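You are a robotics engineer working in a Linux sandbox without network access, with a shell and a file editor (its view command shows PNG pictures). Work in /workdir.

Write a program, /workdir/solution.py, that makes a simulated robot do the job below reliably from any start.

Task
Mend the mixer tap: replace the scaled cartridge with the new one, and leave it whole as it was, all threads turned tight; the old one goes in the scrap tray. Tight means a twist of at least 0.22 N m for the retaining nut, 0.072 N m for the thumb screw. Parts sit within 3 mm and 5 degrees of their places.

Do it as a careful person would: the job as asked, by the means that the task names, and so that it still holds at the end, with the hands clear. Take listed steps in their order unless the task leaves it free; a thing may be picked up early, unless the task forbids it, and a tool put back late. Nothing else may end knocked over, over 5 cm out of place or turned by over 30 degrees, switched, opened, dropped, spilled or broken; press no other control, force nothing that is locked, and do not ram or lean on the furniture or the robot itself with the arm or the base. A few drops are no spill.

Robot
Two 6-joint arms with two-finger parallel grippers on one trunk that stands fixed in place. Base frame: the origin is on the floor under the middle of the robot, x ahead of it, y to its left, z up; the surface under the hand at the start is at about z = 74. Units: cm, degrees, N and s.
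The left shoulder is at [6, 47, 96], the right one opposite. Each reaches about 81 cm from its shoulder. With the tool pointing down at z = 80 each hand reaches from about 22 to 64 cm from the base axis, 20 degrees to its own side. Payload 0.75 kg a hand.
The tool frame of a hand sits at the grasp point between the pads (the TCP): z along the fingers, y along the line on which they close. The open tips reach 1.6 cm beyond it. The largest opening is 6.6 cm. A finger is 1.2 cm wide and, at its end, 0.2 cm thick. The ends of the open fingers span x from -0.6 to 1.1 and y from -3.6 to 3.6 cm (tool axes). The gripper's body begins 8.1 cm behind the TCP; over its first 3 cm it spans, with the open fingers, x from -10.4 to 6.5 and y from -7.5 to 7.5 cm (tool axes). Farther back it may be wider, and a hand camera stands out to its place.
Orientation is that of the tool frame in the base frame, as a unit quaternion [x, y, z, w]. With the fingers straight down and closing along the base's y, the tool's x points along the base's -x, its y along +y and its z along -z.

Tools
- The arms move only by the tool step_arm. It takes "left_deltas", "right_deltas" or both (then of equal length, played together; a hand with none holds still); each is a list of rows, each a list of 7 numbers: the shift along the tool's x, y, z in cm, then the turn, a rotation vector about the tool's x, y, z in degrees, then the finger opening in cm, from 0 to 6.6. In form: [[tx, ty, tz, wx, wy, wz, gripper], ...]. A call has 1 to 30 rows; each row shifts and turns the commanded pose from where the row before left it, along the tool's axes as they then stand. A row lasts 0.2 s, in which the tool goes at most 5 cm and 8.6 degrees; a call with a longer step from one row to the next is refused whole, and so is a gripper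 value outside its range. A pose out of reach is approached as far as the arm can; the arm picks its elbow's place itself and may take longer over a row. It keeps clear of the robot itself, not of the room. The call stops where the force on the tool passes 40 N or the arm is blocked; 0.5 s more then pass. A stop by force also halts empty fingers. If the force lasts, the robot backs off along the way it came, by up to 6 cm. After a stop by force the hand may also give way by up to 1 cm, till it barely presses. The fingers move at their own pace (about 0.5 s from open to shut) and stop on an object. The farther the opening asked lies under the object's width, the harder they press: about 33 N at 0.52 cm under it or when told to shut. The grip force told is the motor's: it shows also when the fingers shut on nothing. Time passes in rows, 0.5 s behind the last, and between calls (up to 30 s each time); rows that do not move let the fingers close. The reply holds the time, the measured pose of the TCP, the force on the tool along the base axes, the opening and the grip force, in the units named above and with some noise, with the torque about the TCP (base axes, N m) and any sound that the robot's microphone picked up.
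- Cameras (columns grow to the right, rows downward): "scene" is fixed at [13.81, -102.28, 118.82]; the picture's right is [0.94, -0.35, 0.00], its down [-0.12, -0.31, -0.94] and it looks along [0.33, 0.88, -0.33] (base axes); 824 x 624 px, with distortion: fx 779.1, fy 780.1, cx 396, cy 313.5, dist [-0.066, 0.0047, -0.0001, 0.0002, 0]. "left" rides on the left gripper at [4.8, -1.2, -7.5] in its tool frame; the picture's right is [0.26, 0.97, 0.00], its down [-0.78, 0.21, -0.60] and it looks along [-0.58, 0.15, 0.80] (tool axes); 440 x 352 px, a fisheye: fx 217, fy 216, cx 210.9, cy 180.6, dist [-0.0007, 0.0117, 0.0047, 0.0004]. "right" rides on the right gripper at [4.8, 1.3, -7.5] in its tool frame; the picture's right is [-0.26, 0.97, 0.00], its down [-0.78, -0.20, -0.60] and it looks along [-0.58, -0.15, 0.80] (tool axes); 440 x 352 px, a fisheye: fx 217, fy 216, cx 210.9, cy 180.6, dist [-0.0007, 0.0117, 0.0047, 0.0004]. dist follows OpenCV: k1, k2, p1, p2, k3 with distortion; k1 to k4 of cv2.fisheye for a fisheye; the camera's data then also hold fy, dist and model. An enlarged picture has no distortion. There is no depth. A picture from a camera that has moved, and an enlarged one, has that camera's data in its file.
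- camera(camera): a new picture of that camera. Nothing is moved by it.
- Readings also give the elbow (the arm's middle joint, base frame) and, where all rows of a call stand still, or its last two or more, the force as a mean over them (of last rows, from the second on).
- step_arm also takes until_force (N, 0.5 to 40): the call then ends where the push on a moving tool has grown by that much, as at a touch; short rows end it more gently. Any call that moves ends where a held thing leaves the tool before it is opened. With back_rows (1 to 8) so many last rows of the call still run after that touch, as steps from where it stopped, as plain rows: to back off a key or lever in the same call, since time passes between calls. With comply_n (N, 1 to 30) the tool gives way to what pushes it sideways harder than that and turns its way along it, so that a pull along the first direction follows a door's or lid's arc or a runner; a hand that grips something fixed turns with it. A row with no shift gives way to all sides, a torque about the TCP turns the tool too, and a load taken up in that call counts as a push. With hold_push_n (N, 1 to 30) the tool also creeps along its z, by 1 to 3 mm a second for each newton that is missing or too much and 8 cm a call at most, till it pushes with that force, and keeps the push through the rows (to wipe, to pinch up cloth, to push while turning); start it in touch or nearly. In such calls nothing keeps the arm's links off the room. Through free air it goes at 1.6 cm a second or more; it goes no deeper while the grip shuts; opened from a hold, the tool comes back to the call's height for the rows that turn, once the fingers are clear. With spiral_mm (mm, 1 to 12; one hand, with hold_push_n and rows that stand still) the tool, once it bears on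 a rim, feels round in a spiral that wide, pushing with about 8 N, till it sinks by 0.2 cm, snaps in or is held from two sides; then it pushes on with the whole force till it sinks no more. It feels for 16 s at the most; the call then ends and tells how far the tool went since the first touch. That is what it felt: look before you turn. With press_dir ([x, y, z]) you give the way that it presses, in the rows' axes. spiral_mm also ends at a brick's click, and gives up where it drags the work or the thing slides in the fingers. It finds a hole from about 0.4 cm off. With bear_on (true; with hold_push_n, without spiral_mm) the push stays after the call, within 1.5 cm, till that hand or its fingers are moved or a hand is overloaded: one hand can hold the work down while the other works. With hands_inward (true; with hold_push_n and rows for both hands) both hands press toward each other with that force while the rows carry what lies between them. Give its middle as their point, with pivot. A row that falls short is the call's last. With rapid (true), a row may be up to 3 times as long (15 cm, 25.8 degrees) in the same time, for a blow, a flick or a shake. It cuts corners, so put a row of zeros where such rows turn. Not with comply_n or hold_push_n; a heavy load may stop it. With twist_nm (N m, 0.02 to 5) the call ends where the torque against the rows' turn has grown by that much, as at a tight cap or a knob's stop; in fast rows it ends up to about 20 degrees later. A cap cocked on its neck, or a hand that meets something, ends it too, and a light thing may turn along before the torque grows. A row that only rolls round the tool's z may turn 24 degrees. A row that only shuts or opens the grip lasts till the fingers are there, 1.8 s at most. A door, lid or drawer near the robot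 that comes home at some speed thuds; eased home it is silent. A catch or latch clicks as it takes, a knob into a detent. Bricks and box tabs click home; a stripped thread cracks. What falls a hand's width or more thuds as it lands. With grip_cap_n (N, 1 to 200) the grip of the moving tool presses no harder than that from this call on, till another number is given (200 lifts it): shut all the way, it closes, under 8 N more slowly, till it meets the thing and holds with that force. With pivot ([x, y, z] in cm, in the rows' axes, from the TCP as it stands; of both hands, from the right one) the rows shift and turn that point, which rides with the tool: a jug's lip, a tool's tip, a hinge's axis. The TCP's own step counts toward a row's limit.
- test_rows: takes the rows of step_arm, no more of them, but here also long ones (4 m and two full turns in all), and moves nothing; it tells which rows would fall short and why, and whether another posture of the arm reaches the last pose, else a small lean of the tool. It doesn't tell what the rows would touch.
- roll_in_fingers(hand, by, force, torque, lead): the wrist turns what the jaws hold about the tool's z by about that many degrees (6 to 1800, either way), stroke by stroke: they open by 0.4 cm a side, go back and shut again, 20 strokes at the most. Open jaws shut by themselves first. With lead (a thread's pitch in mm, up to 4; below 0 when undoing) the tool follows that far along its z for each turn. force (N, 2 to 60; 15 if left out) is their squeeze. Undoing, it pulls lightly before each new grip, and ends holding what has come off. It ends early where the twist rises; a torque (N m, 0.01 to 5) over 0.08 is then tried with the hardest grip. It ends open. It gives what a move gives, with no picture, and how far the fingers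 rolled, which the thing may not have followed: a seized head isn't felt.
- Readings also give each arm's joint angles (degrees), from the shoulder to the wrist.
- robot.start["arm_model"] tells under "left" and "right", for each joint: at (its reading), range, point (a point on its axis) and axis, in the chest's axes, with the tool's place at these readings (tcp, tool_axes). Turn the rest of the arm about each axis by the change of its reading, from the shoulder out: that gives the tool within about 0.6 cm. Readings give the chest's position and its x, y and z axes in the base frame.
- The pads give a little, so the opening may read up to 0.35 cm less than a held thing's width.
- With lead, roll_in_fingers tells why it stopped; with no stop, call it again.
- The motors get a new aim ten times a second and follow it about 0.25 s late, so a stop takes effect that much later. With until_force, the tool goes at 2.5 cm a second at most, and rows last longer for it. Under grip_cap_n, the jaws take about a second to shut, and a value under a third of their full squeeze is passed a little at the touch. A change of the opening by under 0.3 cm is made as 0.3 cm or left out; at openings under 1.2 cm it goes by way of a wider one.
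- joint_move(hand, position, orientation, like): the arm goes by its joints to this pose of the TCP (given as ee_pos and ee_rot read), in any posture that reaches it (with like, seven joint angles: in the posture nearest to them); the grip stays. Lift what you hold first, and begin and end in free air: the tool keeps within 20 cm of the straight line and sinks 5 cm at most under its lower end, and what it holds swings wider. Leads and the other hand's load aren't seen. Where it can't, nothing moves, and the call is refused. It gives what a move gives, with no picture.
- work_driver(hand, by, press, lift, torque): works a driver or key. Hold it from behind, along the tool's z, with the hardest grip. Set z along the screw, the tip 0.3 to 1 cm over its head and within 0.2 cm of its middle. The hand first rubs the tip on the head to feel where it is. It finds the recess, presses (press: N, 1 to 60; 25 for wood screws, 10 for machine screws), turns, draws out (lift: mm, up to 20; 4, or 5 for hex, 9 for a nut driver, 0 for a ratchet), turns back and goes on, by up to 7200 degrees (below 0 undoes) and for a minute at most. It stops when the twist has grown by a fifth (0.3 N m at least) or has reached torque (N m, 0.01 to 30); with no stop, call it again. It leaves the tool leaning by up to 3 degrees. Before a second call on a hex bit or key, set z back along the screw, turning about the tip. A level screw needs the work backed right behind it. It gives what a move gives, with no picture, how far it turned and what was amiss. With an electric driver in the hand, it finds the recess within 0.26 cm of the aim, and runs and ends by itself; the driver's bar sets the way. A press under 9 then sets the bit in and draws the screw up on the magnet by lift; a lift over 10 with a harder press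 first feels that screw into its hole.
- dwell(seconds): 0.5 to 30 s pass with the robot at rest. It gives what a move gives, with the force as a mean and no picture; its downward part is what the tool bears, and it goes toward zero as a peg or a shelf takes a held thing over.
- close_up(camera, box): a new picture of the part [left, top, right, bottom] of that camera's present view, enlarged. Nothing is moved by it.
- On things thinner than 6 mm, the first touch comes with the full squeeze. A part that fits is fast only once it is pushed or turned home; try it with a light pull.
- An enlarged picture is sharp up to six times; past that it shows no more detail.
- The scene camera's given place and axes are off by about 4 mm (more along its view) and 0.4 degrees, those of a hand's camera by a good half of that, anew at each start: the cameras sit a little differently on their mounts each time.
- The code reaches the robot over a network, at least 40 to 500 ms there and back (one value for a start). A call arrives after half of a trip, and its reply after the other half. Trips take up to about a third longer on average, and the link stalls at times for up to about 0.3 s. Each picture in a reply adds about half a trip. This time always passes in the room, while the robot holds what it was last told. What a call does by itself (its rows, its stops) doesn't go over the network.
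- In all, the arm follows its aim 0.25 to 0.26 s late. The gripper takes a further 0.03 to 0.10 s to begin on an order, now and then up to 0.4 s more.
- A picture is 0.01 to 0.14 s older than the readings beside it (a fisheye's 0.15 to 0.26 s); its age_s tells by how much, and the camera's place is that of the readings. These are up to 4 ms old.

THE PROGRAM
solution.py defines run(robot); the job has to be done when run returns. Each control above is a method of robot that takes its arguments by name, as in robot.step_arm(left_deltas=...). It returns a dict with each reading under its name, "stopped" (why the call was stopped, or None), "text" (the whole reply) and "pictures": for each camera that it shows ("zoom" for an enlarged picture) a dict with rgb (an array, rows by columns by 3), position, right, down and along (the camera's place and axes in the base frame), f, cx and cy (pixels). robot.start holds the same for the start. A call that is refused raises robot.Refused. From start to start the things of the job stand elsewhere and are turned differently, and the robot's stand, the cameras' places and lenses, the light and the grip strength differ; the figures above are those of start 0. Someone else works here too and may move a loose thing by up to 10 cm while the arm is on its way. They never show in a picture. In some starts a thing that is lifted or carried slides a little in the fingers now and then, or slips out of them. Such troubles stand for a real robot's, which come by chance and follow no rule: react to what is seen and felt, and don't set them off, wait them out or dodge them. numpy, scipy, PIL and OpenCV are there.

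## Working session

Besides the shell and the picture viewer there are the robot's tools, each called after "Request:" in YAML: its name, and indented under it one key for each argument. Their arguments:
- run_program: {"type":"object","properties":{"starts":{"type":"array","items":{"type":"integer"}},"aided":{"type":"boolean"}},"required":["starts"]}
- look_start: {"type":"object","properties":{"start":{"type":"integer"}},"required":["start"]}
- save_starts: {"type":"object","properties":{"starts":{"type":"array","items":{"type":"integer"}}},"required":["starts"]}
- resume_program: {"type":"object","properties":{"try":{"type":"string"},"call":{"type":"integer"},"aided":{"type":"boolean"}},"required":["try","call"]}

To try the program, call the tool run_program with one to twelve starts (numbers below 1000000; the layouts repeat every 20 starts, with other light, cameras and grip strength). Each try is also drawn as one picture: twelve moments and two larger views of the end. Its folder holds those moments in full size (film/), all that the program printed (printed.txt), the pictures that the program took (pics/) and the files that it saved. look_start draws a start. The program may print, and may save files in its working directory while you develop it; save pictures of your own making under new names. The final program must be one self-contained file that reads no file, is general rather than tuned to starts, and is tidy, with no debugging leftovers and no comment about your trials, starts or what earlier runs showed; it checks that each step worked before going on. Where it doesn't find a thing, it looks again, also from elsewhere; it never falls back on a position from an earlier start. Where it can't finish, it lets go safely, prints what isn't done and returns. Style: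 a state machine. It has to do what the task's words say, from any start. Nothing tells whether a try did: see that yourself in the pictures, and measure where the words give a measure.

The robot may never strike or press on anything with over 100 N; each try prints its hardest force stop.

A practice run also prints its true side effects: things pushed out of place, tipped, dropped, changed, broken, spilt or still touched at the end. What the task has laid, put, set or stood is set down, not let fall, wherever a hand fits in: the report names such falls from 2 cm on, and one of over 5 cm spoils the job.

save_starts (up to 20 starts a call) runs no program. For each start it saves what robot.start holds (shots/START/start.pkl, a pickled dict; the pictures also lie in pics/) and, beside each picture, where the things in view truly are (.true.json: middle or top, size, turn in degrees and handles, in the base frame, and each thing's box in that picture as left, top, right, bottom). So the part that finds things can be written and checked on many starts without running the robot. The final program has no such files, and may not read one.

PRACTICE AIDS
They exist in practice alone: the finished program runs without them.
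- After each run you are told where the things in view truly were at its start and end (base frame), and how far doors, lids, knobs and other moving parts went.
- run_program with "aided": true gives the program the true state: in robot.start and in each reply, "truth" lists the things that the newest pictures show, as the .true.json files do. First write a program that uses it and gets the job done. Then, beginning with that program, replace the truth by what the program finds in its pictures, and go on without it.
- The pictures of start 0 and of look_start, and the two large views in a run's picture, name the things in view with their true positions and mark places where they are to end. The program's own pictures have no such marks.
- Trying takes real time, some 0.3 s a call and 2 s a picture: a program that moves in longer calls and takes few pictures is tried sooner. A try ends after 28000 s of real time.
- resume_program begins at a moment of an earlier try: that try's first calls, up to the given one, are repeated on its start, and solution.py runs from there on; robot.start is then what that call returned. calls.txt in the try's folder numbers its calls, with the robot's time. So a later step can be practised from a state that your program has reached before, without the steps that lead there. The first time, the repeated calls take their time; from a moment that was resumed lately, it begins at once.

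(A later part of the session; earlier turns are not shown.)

```bash
cd /workdir/dev; ls; wc -l src/*; cat src/70_job.py
```

```text
ba1.py
ba2.py
ba3.py
ba4.py
ba5.py
ba6.py
base0.py
build.py
chk.py
core.py
devlib.py
drift.py
ds.py
ds_031.json
e1.py
e10.py
e11.py
e2.py
e3.py
e4.py
e5.py
e6.py
e7.py
e8.py
e9.py
ed.py
ev.py
exp1.py
exp2.py
exp3.py
exp4.py
hs.py
hy.py
id1.py
id2.py
id3.py
id3a.py
idx.py
kin0.py
lib0.py
mk.sh
mont.py
off.py
plan.py
raw.py
reg_search.py
rep.py
seat1.py
sel.sh
src
src_v1
src_v10
src_v2
src_v3
src_v4
src_v5
src_v6
src_v7
src_v8
src_v9
tail.py
tip1.py
tip2.py
vis.py
vis0.py
   15 src/00_head.py
  105 src/10_geometry.py
  110 src/20_belief.py
  264 src/30_shapes.py
  210 src/40_vision.py
  192 src/50_arm.py
  146 src/60_sight.py
  894 src/70_job.py
 1936 total


# ---------------------------------------------------------------- the job

class Setback(Exception):
    """A step did not work."""


class Thread(NamedTuple):
    turns: int           # from where it catches to its seat
    pitch: float
    pace: float          # degrees a row for running it in
    snug: float          # rise of the twist that tells that it is home
    step: float          # degrees at a time for tightening it
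    steps: int           # over so many of those the twist is read
    tight: float         # the mean twist that leaves it well over the one asked for

    @property
    def length(self):
        return self.turns * self.pitch


class Part(NamedTuple):
    seat: float          # height of its foot over the table when it is fitted
    depth: float         # how far it slides on from the first touch to its seat
    hold: float          # height of the TCP over its foot
    width: float         # opening of the fingers on it
    rolls: tuple = ()    # headings of the hand against its own; any, if none is given
    thread: Thread = None
    press: float = 0     # opening of the fingertips that press it on, if it snaps on
    room: float = 1.6    # how much wider the fingers open to get round it
    spare: float = 0     # how much higher it can be held, where there is no room beside it
    righted: str = None  # what a fallen part becomes when it is turned up by a quarter turn or less


def fallen(hold, width, righted, spare=0):
    return Part(0, 0, hold, width, (-90, 90), spare=spare, righted=righted)


FALLEN = {
    "old on its side": fallen(2.45, 2.3, None, 0.7),
    "new on its side": fallen(2.45, 2.3, "new", 0.7),
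    "nut on its head": fallen(1.8, 4.6, "nut on edge"),
    "nut on edge": fallen(3.35, 4.6, "nut"),
    "dome on its head": fallen(2.8, 5.16, "dome on edge"),
    "dome on edge": fallen(3.65, 5.16, "dome"),
    "cover on its head": fallen(1.75, 2.3, "cover on edge"),
    "cover on edge": fallen(2.2, 2.3, "cover"),
    "lever on its back": fallen(2.3, 4.0, "lever on end"),
    "lever on end": fallen(2.7, 4.0, "lever"),
    "screw on its head": fallen(1.8, 1.45, "screw on its side"),
    "screw on its side": fallen(1.8, 1.45, "screw"),
    "screw aslant": fallen(1.9, 1.45, "screw"),
    "screw on its tip": fallen(2.8, 1.45, "screw"),
}
CARTRIDGE = Part(10.4, 3.0, 6.7, 0.95, (90, 0, 180, -90))
PARTS = FALLEN | {
    "old": CARTRIDGE,
    "new": CARTRIDGE,
    "nut": Part(12.5, 1.4, 1.9, 4.6, thread=Thread(3, 0.2, 5.5, 0.1, 2.5, 3, 0.4)),
    "dome": Part(12.4, 1.7, 1.9, 5.16, press=3.1),
    "lever": Part(15.2, 1.8, 2.0, 4.0, (90,), spare=1.15),
    "screw": Part(17.5, 1.0, 1.85, 1.45, thread=Thread(4, 0.075, 11, 0.06, 4.0, 8, 0.09), room=1.25),
    "cover": Part(17.5, 0.9, 1.9, 2.3, press=0.6),
}
AS_FOUND = ["old", "nut", "dome", "lever", "screw", "cover"]
MENDED = ["new"] + AS_FOUND[1:]
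HOLDER = 1.3
SEATED = np.array([0.02, 0.02, 0.03, 0.2, 0.2, 1.5])


def rests(part):
    """The names of the ways in which a part can come to rest."""
    return [name for name in PARTS if name.split()[0] == part]


class Grip(NamedTuple):
    roll: float          # heading of the hand
    lean: float = 0      # toward its camera
    rise: float = 0      # over the part's usual hold


class Cell:
    """The two arms among the things on the table: where they may go, and how they find, take and set down a thing."""
    HIGH = 102.0
    NEAREST = 27.5    # the table reaches well nearer to the robot than this
    SAG = np.array([0.3, 0.3, 0.3, 1.5, 1.5, 1.0])    # how differently the wrist may give when the hand leans

    def __init__(self, robot):
        self.belief = Belief()
        self.sight = Sight(self.belief)
        self.right, self.left = Arm(robot, self.belief, "right"), Arm(robot, self.belief, "left")
        self.stack = list(AS_FOUND)
        self.aside = {"new"}
        self.grip = Grip(0)
        self.flaws = 0      # how many reasons there are not to fit the held part as it is held
        self.proud = 0.0    # how far the top part stands over its seat
        self.swings = itertools.cycle((70, -70, 0))

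    def pose(self, name):
        return self.belief.pose(name)

    def held(self, arm):
        return next((name for name in self.sight.things if self.belief.parent[name] == arm.side), None)

    def found(self, part):
        return next((name for name in rests(part) if name in self.sight.things), None)

    def safe_height(self, arm, way, near=11):
        """How high the TCP has to be to pass over everything near the points of a way."""
        name, height = self.held(arm), TABLE_Z
        hang = 1.6 if name is None else apply(self.belief.local[name], SHAPES[name].corners)[:, 2].max() + (name == "screw")
        for other in self.sight.things - {name}:
            corners = apply(self.pose(other), SHAPES[other].corners)
            gaps = np.linalg.norm(corners[:, None, :2] - way, axis=-1).min(axis=1)
            height = max(height, *(corners[:, 2] + 1.5 + np.select([gaps < near, gaps < near + 4], [max(hang, 1.6), -5], -99)))
        return height

    def travel(self, arm, target):
        """Goes up, across with the hand upright, and down."""
        start = arm.pose
        way = np.linspace(start[:2, 3], target[:2, 3], 30)
        height = max(start[2, 3], target[2, 3], self.safe_height(arm, way, 20 if leans(start) or leans(target) else 11))
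        ends = [shift(z=height - pose[2, 3]) @ pose for pose in (start, target)]
        upright = [hand_at(pose[:3, 3], heading(pose @ DOWN)) if leans(pose) else pose for pose in ends]
        poses = [start]
        for pose in (ends[0], *upright, ends[1]):
            if norm(to_twist(invert(poses[-1]) @ pose) * [1, 1, 1, 0.2, 0.2, 0.2]) > 0.3:
                poses += arm.line(pose, poses[-1])
        arm.follow(poses[1:] + arm.line(target, poses[-1]), rest=1)
        self.belief.loosen(arm.side, self.SAG * leans(target))
        self.check_move(arm)

    def forget(self, name):
        """Keeps only the last place of a thing, so that it is looked for anew."""
        self.sight.things.discard(name)
        self.belief.put(name.split()[0], None, self.pose(name), np.zeros(6))

    def missing(self, name, what="is not where it was"):
        if name not in self.stack:
            self.forget(name)
        return Setback(f"the {name} {what}")

    def check_move(self, arm):
        name = self.held(arm)
        if name and arm.width < PARTS[name].width - 0.45:
            raise self.missing(name, "left the fingers")
        if arm.stopped:
            raise Setback(f"the {arm.side} arm was stopped: {arm.stopped}")

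    def confirm(self, arm, *names, also=()):
        if not self.sight.look(arm, *names, also=also):
            raise self.missing(names[0])

    def back_off(self, arm):
        """Gets a hand straight up out of whatever it was doing."""
        if self.held(arm) is None:
            arm.grip(min(arm.OPEN, arm.width + 1.6))
        if arm.pose[2, 3] < self.HIGH - 4:
            arm.creep(0.6, 10)
            self.withdraw(arm, 6)

    def park(self, arm):
        arm.opening = arm.opening if self.held(arm) else arm.OPEN
        self.travel(arm, hand_at((30, 0.75 * arm.chain.shoulder[1], self.HIGH + 2), 0))

    def view_from(self, arm, point, height, roll, back=0.0):
        """Brings the camera over a point, with the TCP at that height if that is safe; an empty hand stands `back` from it."""
        arm.opening, back = (arm.opening, 0.0) if self.held(arm) else (arm.OPEN, back)
        pose = hand_at((*point[:2], height), roll) @ shift(x=0.2 * (height - point[2]) - 4 + back)
        self.travel(arm, shift(z=max(0.0, self.safe_height(arm, pose[None, :2, 3]) - height)) @ pose)

    def arm_for(self, name, place):
        """The arm that is to go for a part at a place, with the other one out of its way."""
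        arms = (self.left, self.right) if name in rests("old") else (self.right, self.left)
        arm, other = sorted(arms, key=lambda arm: max(2.5, arm.lack(hand_at((*place[:2, 3], 84), 0))))
        self.park(other)
        return arm

    def vantages(self, ground):
        """Places to look at, from the origin of `ground` outward, each with a swing for the hand."""
        yield ground, 0
        for offset in ((0, 0), *ring(13, 6), *ring(25, 10)):
            spot = shift(*offset) @ ground
            inward = np.clip(spot[0, 3], NEAR_X + 6, FAR_X - 7) - spot[0, 3]
            if abs(inward) < 8:
                yield shift(inward) @ spot, next(self.swings)

    def hunt(self, arm, ground, name):
        for spot, swing in self.vantages(ground):
            if spot is ground or arm.lack(hand_at(spot[:3, 3] + (0, 0, 20), 0)) < 4:
                self.view_from(arm, spot[:3, 3], 100, arm.bearing(spot) + swing)
                if self.sight.search(arm, arm.picture(), spot, 24, name):
                    return
        raise Setback(f"the {name} was not found")

    def last_place(self, name, level):
        return shift(*self.pose(name)[:2, 3], TABLE_Z + level) @ turn(z=heading(self.pose(name)))

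    def find_tray(self, ground):
        """Finds the parts tray, the screw's holder in one of its corners, and what has been put aside in it."""
        arm, sight = self.right, self.sight
        known = self.aside & sight.things
        sight.things -= {"holder", *known}
        self.hunt(arm, ground, "tray")

        def trial(angle):
            sight.enter("holder", "tray", turn(z=angle) @ shift(8.5, 8.5, FLOOR), sight.STANDING * [0.2, 0.2, 1, 1, 1, 1])
            self.belief.attach("holder", None, np.zeros(6))
            return sight.fit(arm, view, "holder")
        for swing in (60, -60, 0):
            view = sight.enlarge(arm, "tray")
            if sight.best([partial(trial, angle) for angle in (0, 90, 180, 270)], 0.55):
                break
            self.view_from(arm, self.pose("tray")[:3, 3], 94, arm.bearing(self.pose("tray")) + swing)
        else:
            raise self.missing("tray", "shows no holder")
        for name in sorted(self.aside):
            if name != "screw":
                sight.search(arm, view, self.pose("tray") @ shift(z=FLOOR), 17, name)
            elif name in known:
                sight.enter(name, "holder", shift(z=HOLDER), SEATED * 2)
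                self.belief.attach(name, None, np.zeros(6))

    def lies_on(self, name, base):
        return np.all(np.abs(self.belief.pose(name, base)[:2, 3]) < SHAPES[base].corners[:, :2].max(axis=0))

    def find_part(self, part):
        """Finds a part that has been moved or dropped, however it has come to rest."""
        if part in self.aside:
            self.find_tray(self.last_place("tray", 0))
            self.aside.remove(part)
            if self.found(part) and self.identify(part):
                return
        for spot, swing in self.vantages(self.last_place(part, FLOOR / 2)):
            arm = self.arm_for(part, spot)
            self.view_from(arm, spot[:3, 3], 94, arm.bearing(spot) + swing)
            if self.sight.search_part([(arm, self.sight.around(arm, spot[:3, 3], 10))], spot, 14, part) and self.identify(part):
                return
        raise Setback(f"the {part} was not found")

    def identify(self, part):
        """Makes out how a part rests, in pictures from two sides, and tells whether it is truly there."""
        name, size, looks = self.found(part), np.ptp(SHAPES[part].corners, axis=0).max(), []
        place = self.last_place(name, FLOOR * any(self.lies_on(name, base) for base in ("tray", "scrap", "tap")))
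        arm, point = self.arm_for(part, place), place[:3, 3]
        ground = shift(*point) @ turn(z=arm.bearing(place) + 180)
        self.forget(name)
        for swing in (-60, 60, 150, 0, -140):
            self.view_from(arm, point, 89, arm.bearing(place) + swing, 6)
            view = self.sight.around(arm, point, 2.5 + size)
            if looks and self.sight.search_part([(arm, view), *looks], ground, 2.5 + size / 2, part):
                if part != "old" and self.found(part) == part and self.lies_on(part, "tray"):
                    self.aside.add(part)
                return True
            looks = [(self.sight.remember(arm), view)]
        return False

    def find_seated(self, name, base, seat):
        """Looks whether a lost part has dropped onto the tap or the holder."""
        arm, part, angle = self.right, PARTS[name], heading(self.belief.pose(name, base))
        point = self.pose(base)[:3, 3] + (0, 0, seat)
        least = 0.75 if name in ("nut", "cover") else 0.58    # what lies under these two looks much like them

        def trial(height):
            self.sight.enter(name, base, shift(z=seat + height) @ turn(z=angle), [0.12, 0.12, 0.4, 3, 3, 8])
            return self.sight.fit(arm, view, name)
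        for swing in (50, -50):
            self.view_from(arm, point, point[2] + part.depth + part.hold + 3, arm.bearing(self.pose(base)) + swing, 3)
            self.confirm(arm, base)
            view = self.sight.around(arm, point + (0, 0, part.hold - 1.5), 4 + 4 * (name == "lever"))
            heights = [self.belief.pose(name, base)[2, 3] - seat] if self.found(name) else np.arange(0, part.depth + 0.5, 0.7)
            if not self.sight.best([partial(trial, height) for height in heights], least):
                self.forget(name)
                return False
        return True

    # ------------------------------------------------------------ the tap

    def seat(self, name):
        self.sight.enter(name, "tap", shift(z=PARTS[name].seat), SEATED)

    def top(self):
        """What can be seen at the top of the tap."""
        shown = self.stack[-1:] + ["lever"] * (self.stack[-1:] in (["screw"], ["cover"]))
        return shown + ["neck"] * (len(self.stack) < 2)

    def find_tap(self, first_view=None):
        arm, sight = self.right, self.sight
        ground = self.last_place("tap", 0) if first_view is None else shift(40, -10, TABLE_Z)
        sight.things -= {"tap", "neck", *self.stack}
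        if first_view is None or not sight.search(arm, first_view, ground, 24, "plate"):
            self.hunt(arm, ground, "plate")
        self.view_from(arm, self.pose("plate")[:3, 3] + (0, 0, 18), self.HIGH - 1, arm.bearing(self.pose("plate")))
        view = sight.enlarge(arm, "plate", room=4)
< truncated lines 371-620 >
... return
        self.flaws += 1
        raise Setback(f"the {name} does not go on")

    def regrip(self, arm, name, last_joint):
        """Lets go of a threaded part, swings the last joint back above it, and grips it again."""
        self.belief.local[name] = shift(z=PARTS[name].seat + np.clip(self.proud, 0, PARTS[name].thread.length))
        arm.grip(self.opening_for(name))
        arm.nudge(shift(z=1.2) @ self.grip_as_turned(arm, name), 1.6)
        arm.roll(last_joint - arm.joints[5])
        self.check_move(arm)
        self.belief.loosen("tap", [0.04, 0.04, 0, 0, 0, 0.3])
        self.sight.look(arm, "tap", name)
        self.close_on(arm, name)

    def stroke(self, arm, name, angle, **options):
        before = arm.joints[5]
        arm.roll(np.clip(before + angle, -arm.SWING, arm.SWING) - before, **options)
        self.proud -= PARTS[name].thread.pitch * (arm.joints[5] - before) / 360

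    def unscrew(self, arm, name):
        """Undoes the gripped part, stroke by stroke, until a light pull lifts it."""
        thread = PARTS[name].thread
        for _ in range(2 * thread.turns + 2):
            self.stroke(arm, name, -360)
            self.check_move(arm)
            if self.proud > thread.length + thread.pitch / 8:
                self.belief.local[name] = shift(z=PARTS[name].seat + thread.length)
                self.belief.loosen(name, [0.03, 0.03, 0.1, 0.5, 0.5, 0])
                if self.pull(arm, name, 6):
                    return
            self.regrip(arm, name, arm.SWING)
        raise Setback(f"the {name} does not come off")

    def screw_in(self, arm, name):
        """Runs the gripped part down its thread, stroke by stroke, and tightens it."""
        thread = PARTS[name].thread
        for _ in range(2 * thread.turns + 6):
            arm.send([[0, 0, 0.12, 0, 0, 0]])
            angle = 360 * self.proud / thread.pitch + 30 if self.proud > 0 else 120
            self.stroke(arm, name, angle, step=thread.pace, twist_nm=thread.snug)
            if self.proud < thread.pitch / 12 and self.tighten(arm, name):
                return
            self.regrip(arm, name, -arm.SWING)
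        raise Setback(f"the {name} does not get tight")

    def tighten(self, arm, name):
        """Turns a part on in small steps, reading the twist at rest after each, and tells whether it got tight."""
        thread, twists = PARTS[name].thread, []
        self.regrip(arm, name, min(arm.joints[5], 100))
        for count in range(1, 17):
            arm.send([[0, 0, 0, 0, 0, thread.step], np.zeros(6), np.zeros(6)])
            twists.append(arm.torque[2])
            if count >= thread.steps and np.mean(twists[-thread.steps:]) > thread.tight:
                return True
            if count > 8 and np.mean(twists[-4:]) < 0.5 * thread.tight:
                break
        return False

    def press_home(self, arm, name):
        """Presses a part on from above with the fingertips, until it is heard to snap."""
        top = self.pose(name)[:3, 3] + (0, 0, SHAPES[name].corners[:, 2].max() + 1.6)
        touch = hand_at(top, heading(arm.pose @ DOWN)) @ shift(x=-0.35)
        arm.go(shift(z=1.2) @ touch, pace=0.8)
        arm.settle(shift(z=0.9) @ touch, 1.6, 0.25)
        arm.grip(PARTS[name].press)
        if arm.width > PARTS[name].press + 0.3:
            raise Setback(f"the fingertips catch the {name}")
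        arm.settle(shift(z=0.7) @ touch, 1.6, 0.08)
        if arm.creep(-1.6, 4, touch, 1.6):
            raise Setback(f"the fingertips do not meet the {name}")
        for force in (12, 20, 26, 31):
            arm.press(force)
            if arm.heard.rfind("snap") > arm.heard.rfind("pop"):
                return
        raise Setback(f"the {name} does not snap on")

    def inspect(self, arm, name):
        """Checks, from other sides too if need be, that the last part sits in its place."""
        for swing in (50, -50, None):
            if self.sight.look(arm, name, also=["new"] * (name in ("nut", "dome"))):
                return
            if swing:
                self.travel(arm, self.over_tap(PARTS[name].seat + PARTS[name].hold + 4.5, swing))
                self.sight.look(arm, "tap")
        self.stack.pop()
        raise self.missing(name, "is not in its place")

    def lever_angle(self, arm):
        """Measures how far the lever, which has some play on its stem, is turned from the spout."""
        self.belief.loosen("lever", [0, 0, 0, 0, 0, 3])
        self.travel(arm, hand_at(self.pose("tap")[:3, 3] + (0, 0, 23), heading(self.pose("tap")) + 90))
        self.confirm(arm, "tap", "lever")
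        if not self.sight.look(arm, "lever"):
            raise Setback("the lever was not made out")
        return heading(self.belief.pose("lever", "tap"))


class Job:
    """The state machine: each state does one step, checks it, and names the next."""
    PATIENCE = 130    # a step costs 1 of it, a setback 5

    def __init__(self, robot):
        self.cell = Cell(robot)
        self.calibrated = self.scrapped = self.loose = False
        self.patience = self.PATIENCE

    def run(self):
        state = self.survey
        while state:
            state = self.attempt(state)

    def attempt(self, state):
        try:
            return state()
        except Setback as setback:
            print(f"{state.__name__}: {setback}")
            self.patience -= 5
            return self.recover

    def recover(self):
        cell = self.cell
        for arm in (cell.right, cell.left):
            cell.back_off(arm)
        return self.resume

    def resume(self):
        """Finds what has gone missing, and goes on from where things stand."""
        cell = self.cell
        self.patience -= 1
        if self.patience < 0:
            return self.give_up
        if "tap" not in cell.sight.things:
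            cell.park(cell.left)
            cell.find_tap()
        if not self.calibrated:
            return self.calibrate
        if not {"tray", "holder", "scrap"} <= cell.sight.things:
            return self.survey_trays
        if self.lost():
            return self.retrieve
        if cell.held(cell.left) in rests("old"):
            return self.scrap
        if cell.held(cell.left) or cell.held(cell.right) in rests("old"):
            return self.hand_over
        if cell.held(cell.right):
            return self.put_aside if cell.flaws or "old" in cell.stack else self.fit
        if self.fallen():
            return self.stand_up
        if self.loose:
            return self.fasten
        if cell.proud or "old" in cell.stack:
            return self.take_off
        return self.take_over if not self.scrapped else self.straighten if cell.stack == MENDED else self.fetch

    def lost(self):
        return [part for part in MENDED + ["old"] * (not self.scrapped) if not self.cell.found(part)]

    def fallen(self):
        return [name for name, part in FALLEN.items() if part.righted and name in self.cell.sight.things]

    def take(self, name, roll=None):
        """Picks a loose part up, with the other arm if its own does not reach it, and tells which arm has it."""
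        cell, place = self.cell, self.cell.pose(name)
        arm = cell.arm_for(name, place)
        if arm is cell.left:
            cell.view_from(arm, place[:3, 3] + (0, 0, 6), 90, arm.bearing(place))
            cell.sight.look(arm, "tap", arm.side)
        cell.pick_up(arm, name, arm.bearing(place) if roll is None else roll)
        return arm

    def retrieve(self):
        cell, part = self.cell, self.lost()[0]
        cell.park(cell.left)
        next_up = (MENDED if self.scrapped else AS_FOUND)[len(cell.stack):][:1]
        if [part] == next_up and cell.lies_on(part, "tap") and cell.find_seated(part, "tap", PARTS[part].seat):
            cell.stack.append(part)
            cell.proud = max(0.01, cell.belief.pose(part, "tap")[2, 3] - PARTS[part].seat)
        elif part == "screw" and cell.find_seated(part, "holder", HOLDER):
            cell.belief.attach(part, None, np.zeros(6))
            cell.aside.add(part)
        else:
            cell.find_part(part)
            self.scrapped |= part == "old" and cell.lies_on(cell.found(part), "scrap")
            cell.park(cell.left)
        return self.resume

    def stand_up(self):
        """Takes a fallen part with the hand leaning, so that leaning the other way turns it up.

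        Where the hand has no room to lean, it only moves the part to a place where it has.
        """
        cell, name = self.cell, self.fallen()[0]
        if self.take(name, heading(cell.pose(name)) - 90) is cell.right and cell.can_right(name, cell.belief.local[name]):
            cell.regard_as(cell.right, name, PARTS[name].righted)
        return self.resume

    def survey(self):
        cell, arm = self.cell, self.cell.right
        cell.belief.put("tray", None, shift(40, -42, TABLE_Z) @ turn(z=-90), np.ones(6))
        cell.belief.put("new", "tray", np.eye(4), np.ones(6))
        cell.belief.put("scrap", None, shift(38, 20, TABLE_Z), np.ones(6))
        cell.belief.put("tap", None, shift(40, -10, TABLE_Z), np.ones(6))
        cell.sight.search(arm, arm.lens, cell.pose("tray"), 22, "tray")
        cell.park(cell.left)
        cell.find_tap(arm.lens)
        return self.calibrate

    def calibrate(self):
        self.cell.calibrate()
        self.calibrated = True
        return self.survey_trays

    def survey_trays(self):
        cell = self.cell
        if "scrap" not in cell.sight.things:
            cell.hunt(cell.left, cell.last_place("scrap", 0), "scrap")
            cell.park(cell.left)
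        if not {"tray", "holder"} <= cell.sight.things:
            cell.find_tray(cell.last_place("tray", 0))
        return self.resume

    def take_off(self):
        cell, arm = self.cell, self.cell.right
        name, part = cell.stack[-1], PARTS[cell.stack[-1]]
        cell.approach(arm, name, arm.bearing(cell.pose("tap")) - arm.SWING + 8 if part.thread else heading(cell.pose("tap")) + 90)
        cell.close_on(arm, name)
        if part.thread and cell.proud < part.thread.length + 0.4:
            cell.unscrew(arm, name)
        elif not cell.pull(arm, name, 15):
            raise Setback(f"the {name} does not come off")
        cell.stack.pop()
        cell.proud = 0.0
        cell.lift(arm, name, part.depth + 0.7)
        return self.resume

    def put_aside(self):
        cell, arm = self.cell, self.cell.right
        name = cell.held(arm)
        if name == "screw" and cell.flaws < 2:
            _, roll = cell.free_place(arm, name, [cell.pose("holder")[:3, 3] + (0, 0, HOLDER + 1)], -90)
            cell.mount(arm, name, "holder", HOLDER, roll, 0.0)
            cell.let_go(arm, name)
            cell.aside.add(name)
            cell.withdraw(arm, 3)
            cell.confirm(arm, name)
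        elif cell.put_in(arm, name, "tray") in FALLEN:
            cell.identify(name.split()[0])
        else:
            cell.aside.add(name)
        return self.resume

    def hand_over(self):
        """Only the left arm reaches the scrap tray, and only the right one the parts tray: a part is set down between them."""
        cell = self.cell
        giver, taker = (cell.right, cell.left) if cell.held(cell.right) else (cell.left, cell.right)
        name = cell.held(giver)
        points = [np.array([x, y, TABLE_Z]) for x in np.arange(cell.NEAREST, 52) for y in range(-12, 13)
                  if giver.lack(hand_at((x, y, 84), 0)) < 0]

        def merit(point):
            return 0.3 * min(point[0], 33) - 3 * max(0, taker.lack(hand_at(point + (0, 0, 10), 0)))
        cell.set_down(giver, name, cell.upright(name, *cell.free_place(giver, name, points, taker.bearing(shift(35, 0)), merit)))
        cell.park(giver)
        return self.resume

    def take_over(self):
        self.take(self.cell.found("old"))
        return self.resume

    def scrap(self):
        cell, arm = self.cell, self.cell.left
        cell.put_in(arm, cell.held(arm), "scrap")
        self.scrapped = True
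        cell.park(arm)
        return self.resume

    def fetch(self):
        name = MENDED[len(self.cell.stack)]
        self.take(name, 0 if PARTS[name].rolls else -90)
        return self.resume

    def fit(self):
        cell, arm = self.cell, self.cell.right
        name, tap = cell.held(arm), cell.pose("tap")
        part = PARTS[name]
        roll = arm.bearing(tap) if part.thread else heading(tap) + 90
        arm.heard = ""
        cell.mount(arm, name, "tap", part.seat, roll, part.thread.length if part.thread else 0.15 * bool(part.press))
        cell.belief.attach(name, "tap", np.zeros(6))
        cell.stack.append(name)
        cell.proud, self.loose = part.thread.length if part.thread else 0.0, True
        return self.fasten

    def fasten(self):
        cell, arm = self.cell, self.cell.right
        name = cell.stack[-1]
        part = PARTS[name]
        cell.seat(name)
        if arm.opening > 0:
            cell.approach(arm, name, arm.bearing(cell.pose("tap")))
            cell.close_on(arm, name)
        if part.thread:
            cell.screw_in(arm, name)
        arm.grip(cell.opening_for(name))
        if part.press:
            cell.press_home(arm, name)
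        cell.proud, self.loose = 0.0, False
        cell.withdraw(arm, 1.5 if part.press else 3.5)
        arm.grip(cell.opening_for(name))
        cell.inspect(arm, name)
        return self.resume

    def straighten(self):
        cell, arm = self.cell, self.cell.right
        for _ in range(3):
            angle = cell.lever_angle(arm)
            if abs(angle) < 2.5:
                return self.finish
            cell.approach(arm, "lever", heading(arm.pose @ DOWN))
            cell.close_on(arm, "lever")
            arm.roll(angle, 2)
            arm.grip(cell.opening_for("lever"))
            cell.belief.local["lever"] = cell.belief.local["lever"] @ turn(z=-angle)
            cell.withdraw(arm, 3.5)
        if abs(cell.lever_angle(arm)) > 4:
            raise Setback("the lever does not stay in line with the spout")
        return self.finish

    def finish(self):
        for arm in (self.cell.right, self.cell.left):
            self.cell.park(arm)

    def give_up(self):
        """Sets down what the hands hold, gets them clear, and tells what is left to do."""
        cell = self.cell
        for arm, place in ((cell.right, "tray"), (cell.left, "scrap")):
            with contextlib.suppress(Setback):
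                cell.back_off(arm)
                if cell.held(arm):
                    cell.put_in(arm, cell.held(arm), place)
            with contextlib.suppress(Setback):
                cell.park(arm)
        done = [name for name in cell.stack[:len(cell.stack) - (self.loose or cell.proud > 0)] if "old" not in cell.stack]
        print("Not done:", *["the old cartridge is not in the scrap tray;"] * (not self.scrapped),
              "not fitted:", ", ".join(name for name in MENDED if name not in done))


def run(robot):
    Job(robot).run()
```

```bash
cd /workdir/dev; sed -n 262,530p src/70_job.py
```

```text
        point = self.pose(base)[:3, 3] + (0, 0, seat)
        least = 0.75 if name in ("nut", "cover") else 0.58    # what lies under these two looks much like them

        def trial(height):
            self.sight.enter(name, base, shift(z=seat + height) @ turn(z=angle), [0.12, 0.12, 0.4, 3, 3, 8])
            return self.sight.fit(arm, view, name)
        for swing in (50, -50):
            self.view_from(arm, point, point[2] + part.depth + part.hold + 3, arm.bearing(self.pose(base)) + swing, 3)
            self.confirm(arm, base)
            view = self.sight.around(arm, point + (0, 0, part.hold - 1.5), 4 + 4 * (name == "lever"))
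            heights = [self.belief.pose(name, base)[2, 3] - seat] if self.found(name) else np.arange(0, part.depth + 0.5, 0.7)
            if not self.sight.best([partial(trial, height) for height in heights], least):
                self.forget(name)
                return False
        return True

    # ------------------------------------------------------------ the tap

    def seat(self, name):
        self.sight.enter(name, "tap", shift(z=PARTS[name].seat), SEATED)

    def top(self):
        """What can be seen at the top of the tap."""
        shown = self.stack[-1:] + ["lever"] * (self.stack[-1:] in (["screw"], ["cover"]))
        return shown + ["neck"] * (len(self.stack) < 2)

    def find_tap(self, first_view=None):
        arm, sight = self.right, self.sight
        ground = self.last_place("tap", 0) if first_view is None else shift(40, -10, TABLE_Z)
        sight.things -= {"tap", "neck", *self.stack}
        if first_view is None or not sight.search(arm, first_view, ground, 24, "plate"):
            self.hunt(arm, ground, "plate")
        self.view_from(arm, self.pose("plate")[:3, 3] + (0, 0, 18), self.HIGH - 1, arm.bearing(self.pose("plate")))
        view = sight.enlarge(arm, "plate", room=4)
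        sight.search(arm, view, self.pose("plate"), 6, "plate")
        sight.things.remove("plate")
        plate = self.pose("plate")

        def trial(angle):
            sight.sighted(arm, "tap", plate @ turn(z=angle), 0.4)
            sight.enter("neck", "tap", shift(z=12.4), SEATED / 4)
            for name in self.stack:
                self.seat(name)
            return sight.fit(arm, view, "tap") + (sight.fit(arm, view, "lever", 0.3) if "lever" in self.stack else 0.5)
        angles = (0, 90, 180, 270) if "lever" in self.stack else [90 * round(heading(invert(plate) @ ground) / 90)]
        if not sight.best([partial(trial, angle) for angle in angles], 1.2):
            raise Setback("the tap was not made out")

    def over_tap(self, height, swing):
        tap = self.pose("tap")
        return hand_at(tap[:3, 3] + (0, 0, height), self.right.bearing(tap) + swing)

    def calibrate(self):
        """Looks at the tap with the hand turned several ways, which tells the errors of the arm and its camera."""
        arm = self.right
        for height, swing in ((25, -40), (24, -130), (23, 130), (22.5, 40)):
            self.travel(arm, self.over_tap(height, swing))
            self.confirm(arm, "tap", self.top()[0], "right", also=self.top()[1:])
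            self.sight.look(arm, *self.top())

    def sight_tap(self, arm):
        self.confirm(arm, "tap", self.top()[0], also=self.top()[1:])

    # ------------------------------------------------------------ taking and setting down

    def opening_for(self, name):
        return min(Arm.OPEN, PARTS[name].width + PARTS[name].room)

    def grip_pose(self, name, grip):
        """The tool's pose round a part; the pads' middle lies a little to the camera's side of the tool's axis."""
        pads = apply(self.pose(name), (0, 0, PARTS[name].hold - 1.2 + grip.rise + grip.lean / 240))
        return hand_at(pads, grip.roll) @ turn(y=-grip.lean) @ shift(-0.35 * (grip.lean > 0 or name in FALLEN), 0, -1.2)

    def grip_as_turned(self, arm, name):
        return self.grip_pose(name, self.grip._replace(roll=heading(arm.pose @ DOWN)))

    def room(self, arm, pose, width, *ignored):
        """How much room the hand has on its way down to a pose, and in its wrist, which can lean only sideways."""
        swing, points = abs(arm.wrist_turn(pose)), apply(pose, hand_points(round(width, 1)))
        wrist = min(4 - abs(swing - 95) / 10, 1 - arm.lack(pose)) if leans(pose) else 4 - 8 * (swing > arm.SWING + 1)
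        return min(wrist, self.sight.clearance(np.vstack([points + (0, 0, up) for up in (0, 3, 6)]), *ignored))

    def can_right(self, name, in_hand):
        """Whether a fallen part that lies so in the hand can be turned up without leaning the hand too far."""
        righted = PARTS[name].righted
        return righted is not None and (in_hand @ SHAPES[name].rest @ invert(SHAPES[righted].rest))[2, 2] < -0.62

    def choose_grip(self, arm, name, wanted, manners):
        """A grip in one of the manners (lean and rise): with room for the hand, plain if it may be, near the wanted heading."""
        rolls = [heading(self.pose(name)) + roll for roll in PARTS[name].rolls] or wanted + np.arange(0, 360, 30)
        beneath = [name, "holder", "tap", "neck", *self.stack] if name in self.stack else [name, "holder"]
        options = []
        for grip in (Grip(roll, *manner) for roll in rolls for manner in manners):
            pose = self.grip_pose(name, grip)
            room = self.room(arm, pose, self.opening_for(name), *beneath)
            gain = 1000 * min(room, 1.0) + 600 * self.can_right(name, invert(pose) @ self.pose(name))
            options.append((gain - 300 * (grip.lean > 0) - grip.lean - 100 * grip.rise - abs(wrap(grip.roll - wanted)), room, grip))
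        _, room, self.grip = max(options)
        if room < -0.05:
            raise self.missing(name, "leaves the hand no room")

    def approach(self, arm, name, wanted):
        """Brings the open fingers round a thing, looking at it on the way."""
        part = PARTS[name]

        def over(height):
            return shift(z=height) @ self.grip_pose(name, self.grip)
        self.choose_grip(arm, name, wanted, [(0, 0)] if name in self.stack else [(0, 0), (0, part.spare), (30, 0), (48, 0)])
        arm.opening, lean = self.opening_for(name), self.grip.lean
        self.travel(arm, over(3.5 + (name in self.stack)))
        if name in self.stack:
            self.sight_tap(arm)
            self.sight.look(arm, name)
        elif not (self.sight.orient if part is CARTRIDGE else self.sight.look)(arm, name):
            raise self.missing(name)
        self.choose_grip(arm, name, wanted if part.rolls and not lean else self.grip.roll, [self.grip[1:]])
        miss = arm.miss(arm.feasible(over(0), 1.6), 1.6)
        if lean and norm(miss[3:]) > 45:
            self.travel(arm, over(3.5))
        if norm(miss[:2]) > 0.4 or abs(miss[5]) > 5 or lean:
            arm.go(over(3 - lean / 48), pace=1, rest=1)
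            self.check_move(arm)
            self.sight.look(arm, name)
        arm.go(over(0.2), pace=0.6)
        self.check_move(arm)

    def close_on(self, arm, name):
        """Centres the open fingers on a thing, and shuts them."""
        if not arm.settle(self.grip_as_turned(arm, name), 1.6):
            raise self.missing(name, "does not let the fingers round it")
        arm.grip(0)
        if not -0.35 < arm.width - PARTS[name].width < 0.22:
            width = arm.width
            arm.grip(self.opening_for(name))
            raise self.missing(name, f"is not what the fingers shut on: that is {width} cm wide")

    def hold(self, arm, name):
        """Notes that a thing now rides between the fingers."""
        self.flaws = int(any(self.grip[1:]) or name in FALLEN or self.pose(name)[2, 2] < 0.99)
        self.belief.attach(name, arm.side, np.zeros(6))
        self.belief.loosen(name, self.sight.in_fingers(name, [0.03, 0.15, 0.03, 0.4, 0.6, 2]))
        local = self.belief.local[name]
        pad = shift(z=PARTS[name].hold - 1.4 + self.grip.rise)
        row = local[:3, :3][1] @ carry(pad)[:3] / 0.02
        self.belief.update(name, arm.side, np.outer(row, row), -row * (local @ pad)[1, 3] / 0.02)

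    def sight_held(self, arm, name, also=()):
        self.check_move(arm)
        return self.sight.look(arm, name, also=also) or self.sight.look(arm, name)

    def pull(self, arm, name, force):
        """Takes hold of the gripped part and raises it a little, unless it is fast."""
        before = self.belief.snapshot()
        self.hold(arm, name)
        free = arm.creep(0.5, force, spin=-12 * bool(PARTS[name].press))
        if not free:
            self.belief.restore(before)
            arm.grip(0)
        return free

    def lift(self, arm, name, height):
        arm.go(shift(z=height) @ arm.pose, pace=0.4, rest=1)
        self.sight_held(arm, name)

    def pick_up(self, arm, name, roll):
        self.approach(arm, name, roll)
        self.close_on(arm, name)
        if not self.pull(arm, name, 15):
            raise Setback(f"the {name} is stuck")
        self.aside.discard(name)
        self.lift(arm, name, 1.8 if name == "screw" else 1.2)

    def regard_as(self, arm, name, other):
        """Goes on with the held part under the name of another way to rest."""
        self.sight.enter(other, name, SHAPES[name].rest @ invert(SHAPES[other].rest), np.zeros(6))
        self.belief.attach(other, arm.side, np.zeros(6))
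        self.sight.things.remove(name)
        return other

    def placing(self, name, pose):
        """The tool's pose that puts the held thing at `pose`."""
        return pose @ invert(self.belief.local[name])

    def upright(self, name, point, roll):
        """The pose of the held thing, standing at a point, in which the hand has that heading."""
        return shift(*point) @ turn(z=roll - heading(self.placing(name, np.eye(4)) @ DOWN))

    def set_down(self, arm, name, pose):
        tip = self.belief.local[name][2, 3]
        self.travel(arm, self.placing(name, shift(z=2.5) @ pose))
        self.sight_held(arm, name)
        arm.go(self.placing(name, shift(z=0.7) @ pose), pace=0.5)
        arm.settle(self.placing(name, shift(z=0.5) @ pose), tip, 0.25)
        self.check_move(arm)
        if arm.creep(-1.8, 3, tip=tip):
            raise Setback(f"the {name} did not come to stand")
        self.belief.know(name, None, pose, [np.inf, np.inf, 0.08, np.inf, np.inf, np.inf])
        self.let_go(arm, name)
        self.belief.loosen(name, [0.05, 0.05, 1, 10, 10, 0.5])
        self.belief.know(name, None, shift(z=pose[2, 3] - self.pose(name)[2, 3]) @ shift(*self.pose(name)[:3, 3])
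                         @ turn(z=heading(self.pose(name))), [np.inf, np.inf, 0.02, 0.05, 0.05, np.inf])
        self.withdraw(arm, 3.5)
        self.confirm(arm, name)

    def let_go(self, arm, name):
        self.belief.attach(name, None, np.full(6, 0.05))
        arm.grip(min(arm.OPEN, arm.width + PARTS[name].room))

    def withdraw(self, arm, height):
        arm.go(shift(z=height) @ arm.pose, pace=0.8, rest=1)

    def free_place(self, arm, name, points, roll, merit=lambda point: 0):
        """Among the points, where the held thing has room, and the hand now and for righting it, and `merit` is highest."""
        def worth(place):
            pose = self.upright(name, *place)
            hand = self.placing(name, pose)
            room = min(self.room(arm, hand, arm.width + 1.6), self.sight.clearance(apply(pose, SHAPES[name].corners)))
            if PARTS[name].righted:
                room = min(room, self.room(arm, pose @ righting, arm.width + 1.6))
            return 30 * min(room, 1.2) + 4 * min(room, 3.5) + merit(place[0])
        righting = hand_at((0, 0, PARTS[name].hold - 1), -90) @ turn(y=-48) @ shift(z=-1.2)
        sideways = arm.bearing(shift(*np.mean(points, axis=0))) + np.array([-110, -80, 80, 110])
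        return max(itertools.product(points, sideways if self.grip.lean or PARTS[name].righted else [roll]), key=worth)

    def put_in(self, arm, name, tray):
        """Stands the held part on a free spot in a tray, and tells the name that it goes by."""
        name = self.regard_as(arm, name, "screw on its tip") if name == "screw" else name
        roll = -90 if tray == "tray" else arm.bearing(self.pose(tray))
        self.view_from(arm, self.pose(tray)[:3, 3], 92, roll)
        self.sight_held(arm, name)
        self.confirm(arm, tray)
        x, y, _ = SHAPES[tray].corners.max(axis=0) - 3.5
        points = apply(self.pose(tray), [(x * i / 6, y * j / 6, FLOOR) for i in range(-6, 7) for j in range(-6, 7)])
        place = self.free_place(arm, name, points, roll, lambda point: -0.1 * norm(point - self.pose("tap")[:3, 3]))
        self.set_down(arm, name, self.upright(name, *place))
        return name

    # ------------------------------------------------------------ fitting and threads

    def mount(self, arm, name, base, seat, roll, rest):
        """Lowers the held part onto the axis of `base` until it is `rest` cm over its seat."""
        part = PARTS[name]
        beneath = self.top() if base == "tap" else [base]
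        over_stem = base == "tap" and name in ("nut", "dome")
        clear = CARTRIDGE.seat + SHAPES["new"].corners[:, 2].max() - seat if over_stem else part.depth
        spin = heading(invert(self.pose(base)) @ self.upright(name, (0, 0, 0), roll))
        if part.rolls:
            spin = wrap(heading(self.belief.pose("new", base)), 90) if name == "lever" else 180 * round(spin / 180)

        def tool(height):
            return self.placing(name, self.pose(base) @ shift(z=seat + height) @ turn(z=spin))

        def height():
            return self.belief.pose(name, base)[2, 3] - seat

        def check_held(*also):
            if not self.sight_held(arm, name, also):
                self.flaws += 1
                raise Setback(f"the {name} sits askew in the fingers")
        self.travel(arm, shift(*3.5 * turn(z=heading(tool(0) @ DOWN))[:3, 0]) @ tool(clear + 2.5))
        check_held()
        self.confirm(arm, *(["tap", beneath[0]] if base == "tap" else beneath))
        self.sight.look(arm, *beneath)
        arm.go(tool(clear + 1.5), pace=1, rest=1)
        check_held()
        arm.go(tool(clear + 0.8), pace=0.5)
        if over_stem:
            arm.settle(tool(clear + 0.5), 1.6, 0.12)
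            arm.go(tool(part.depth + 0.8), pace=0.4, rest=1)
```

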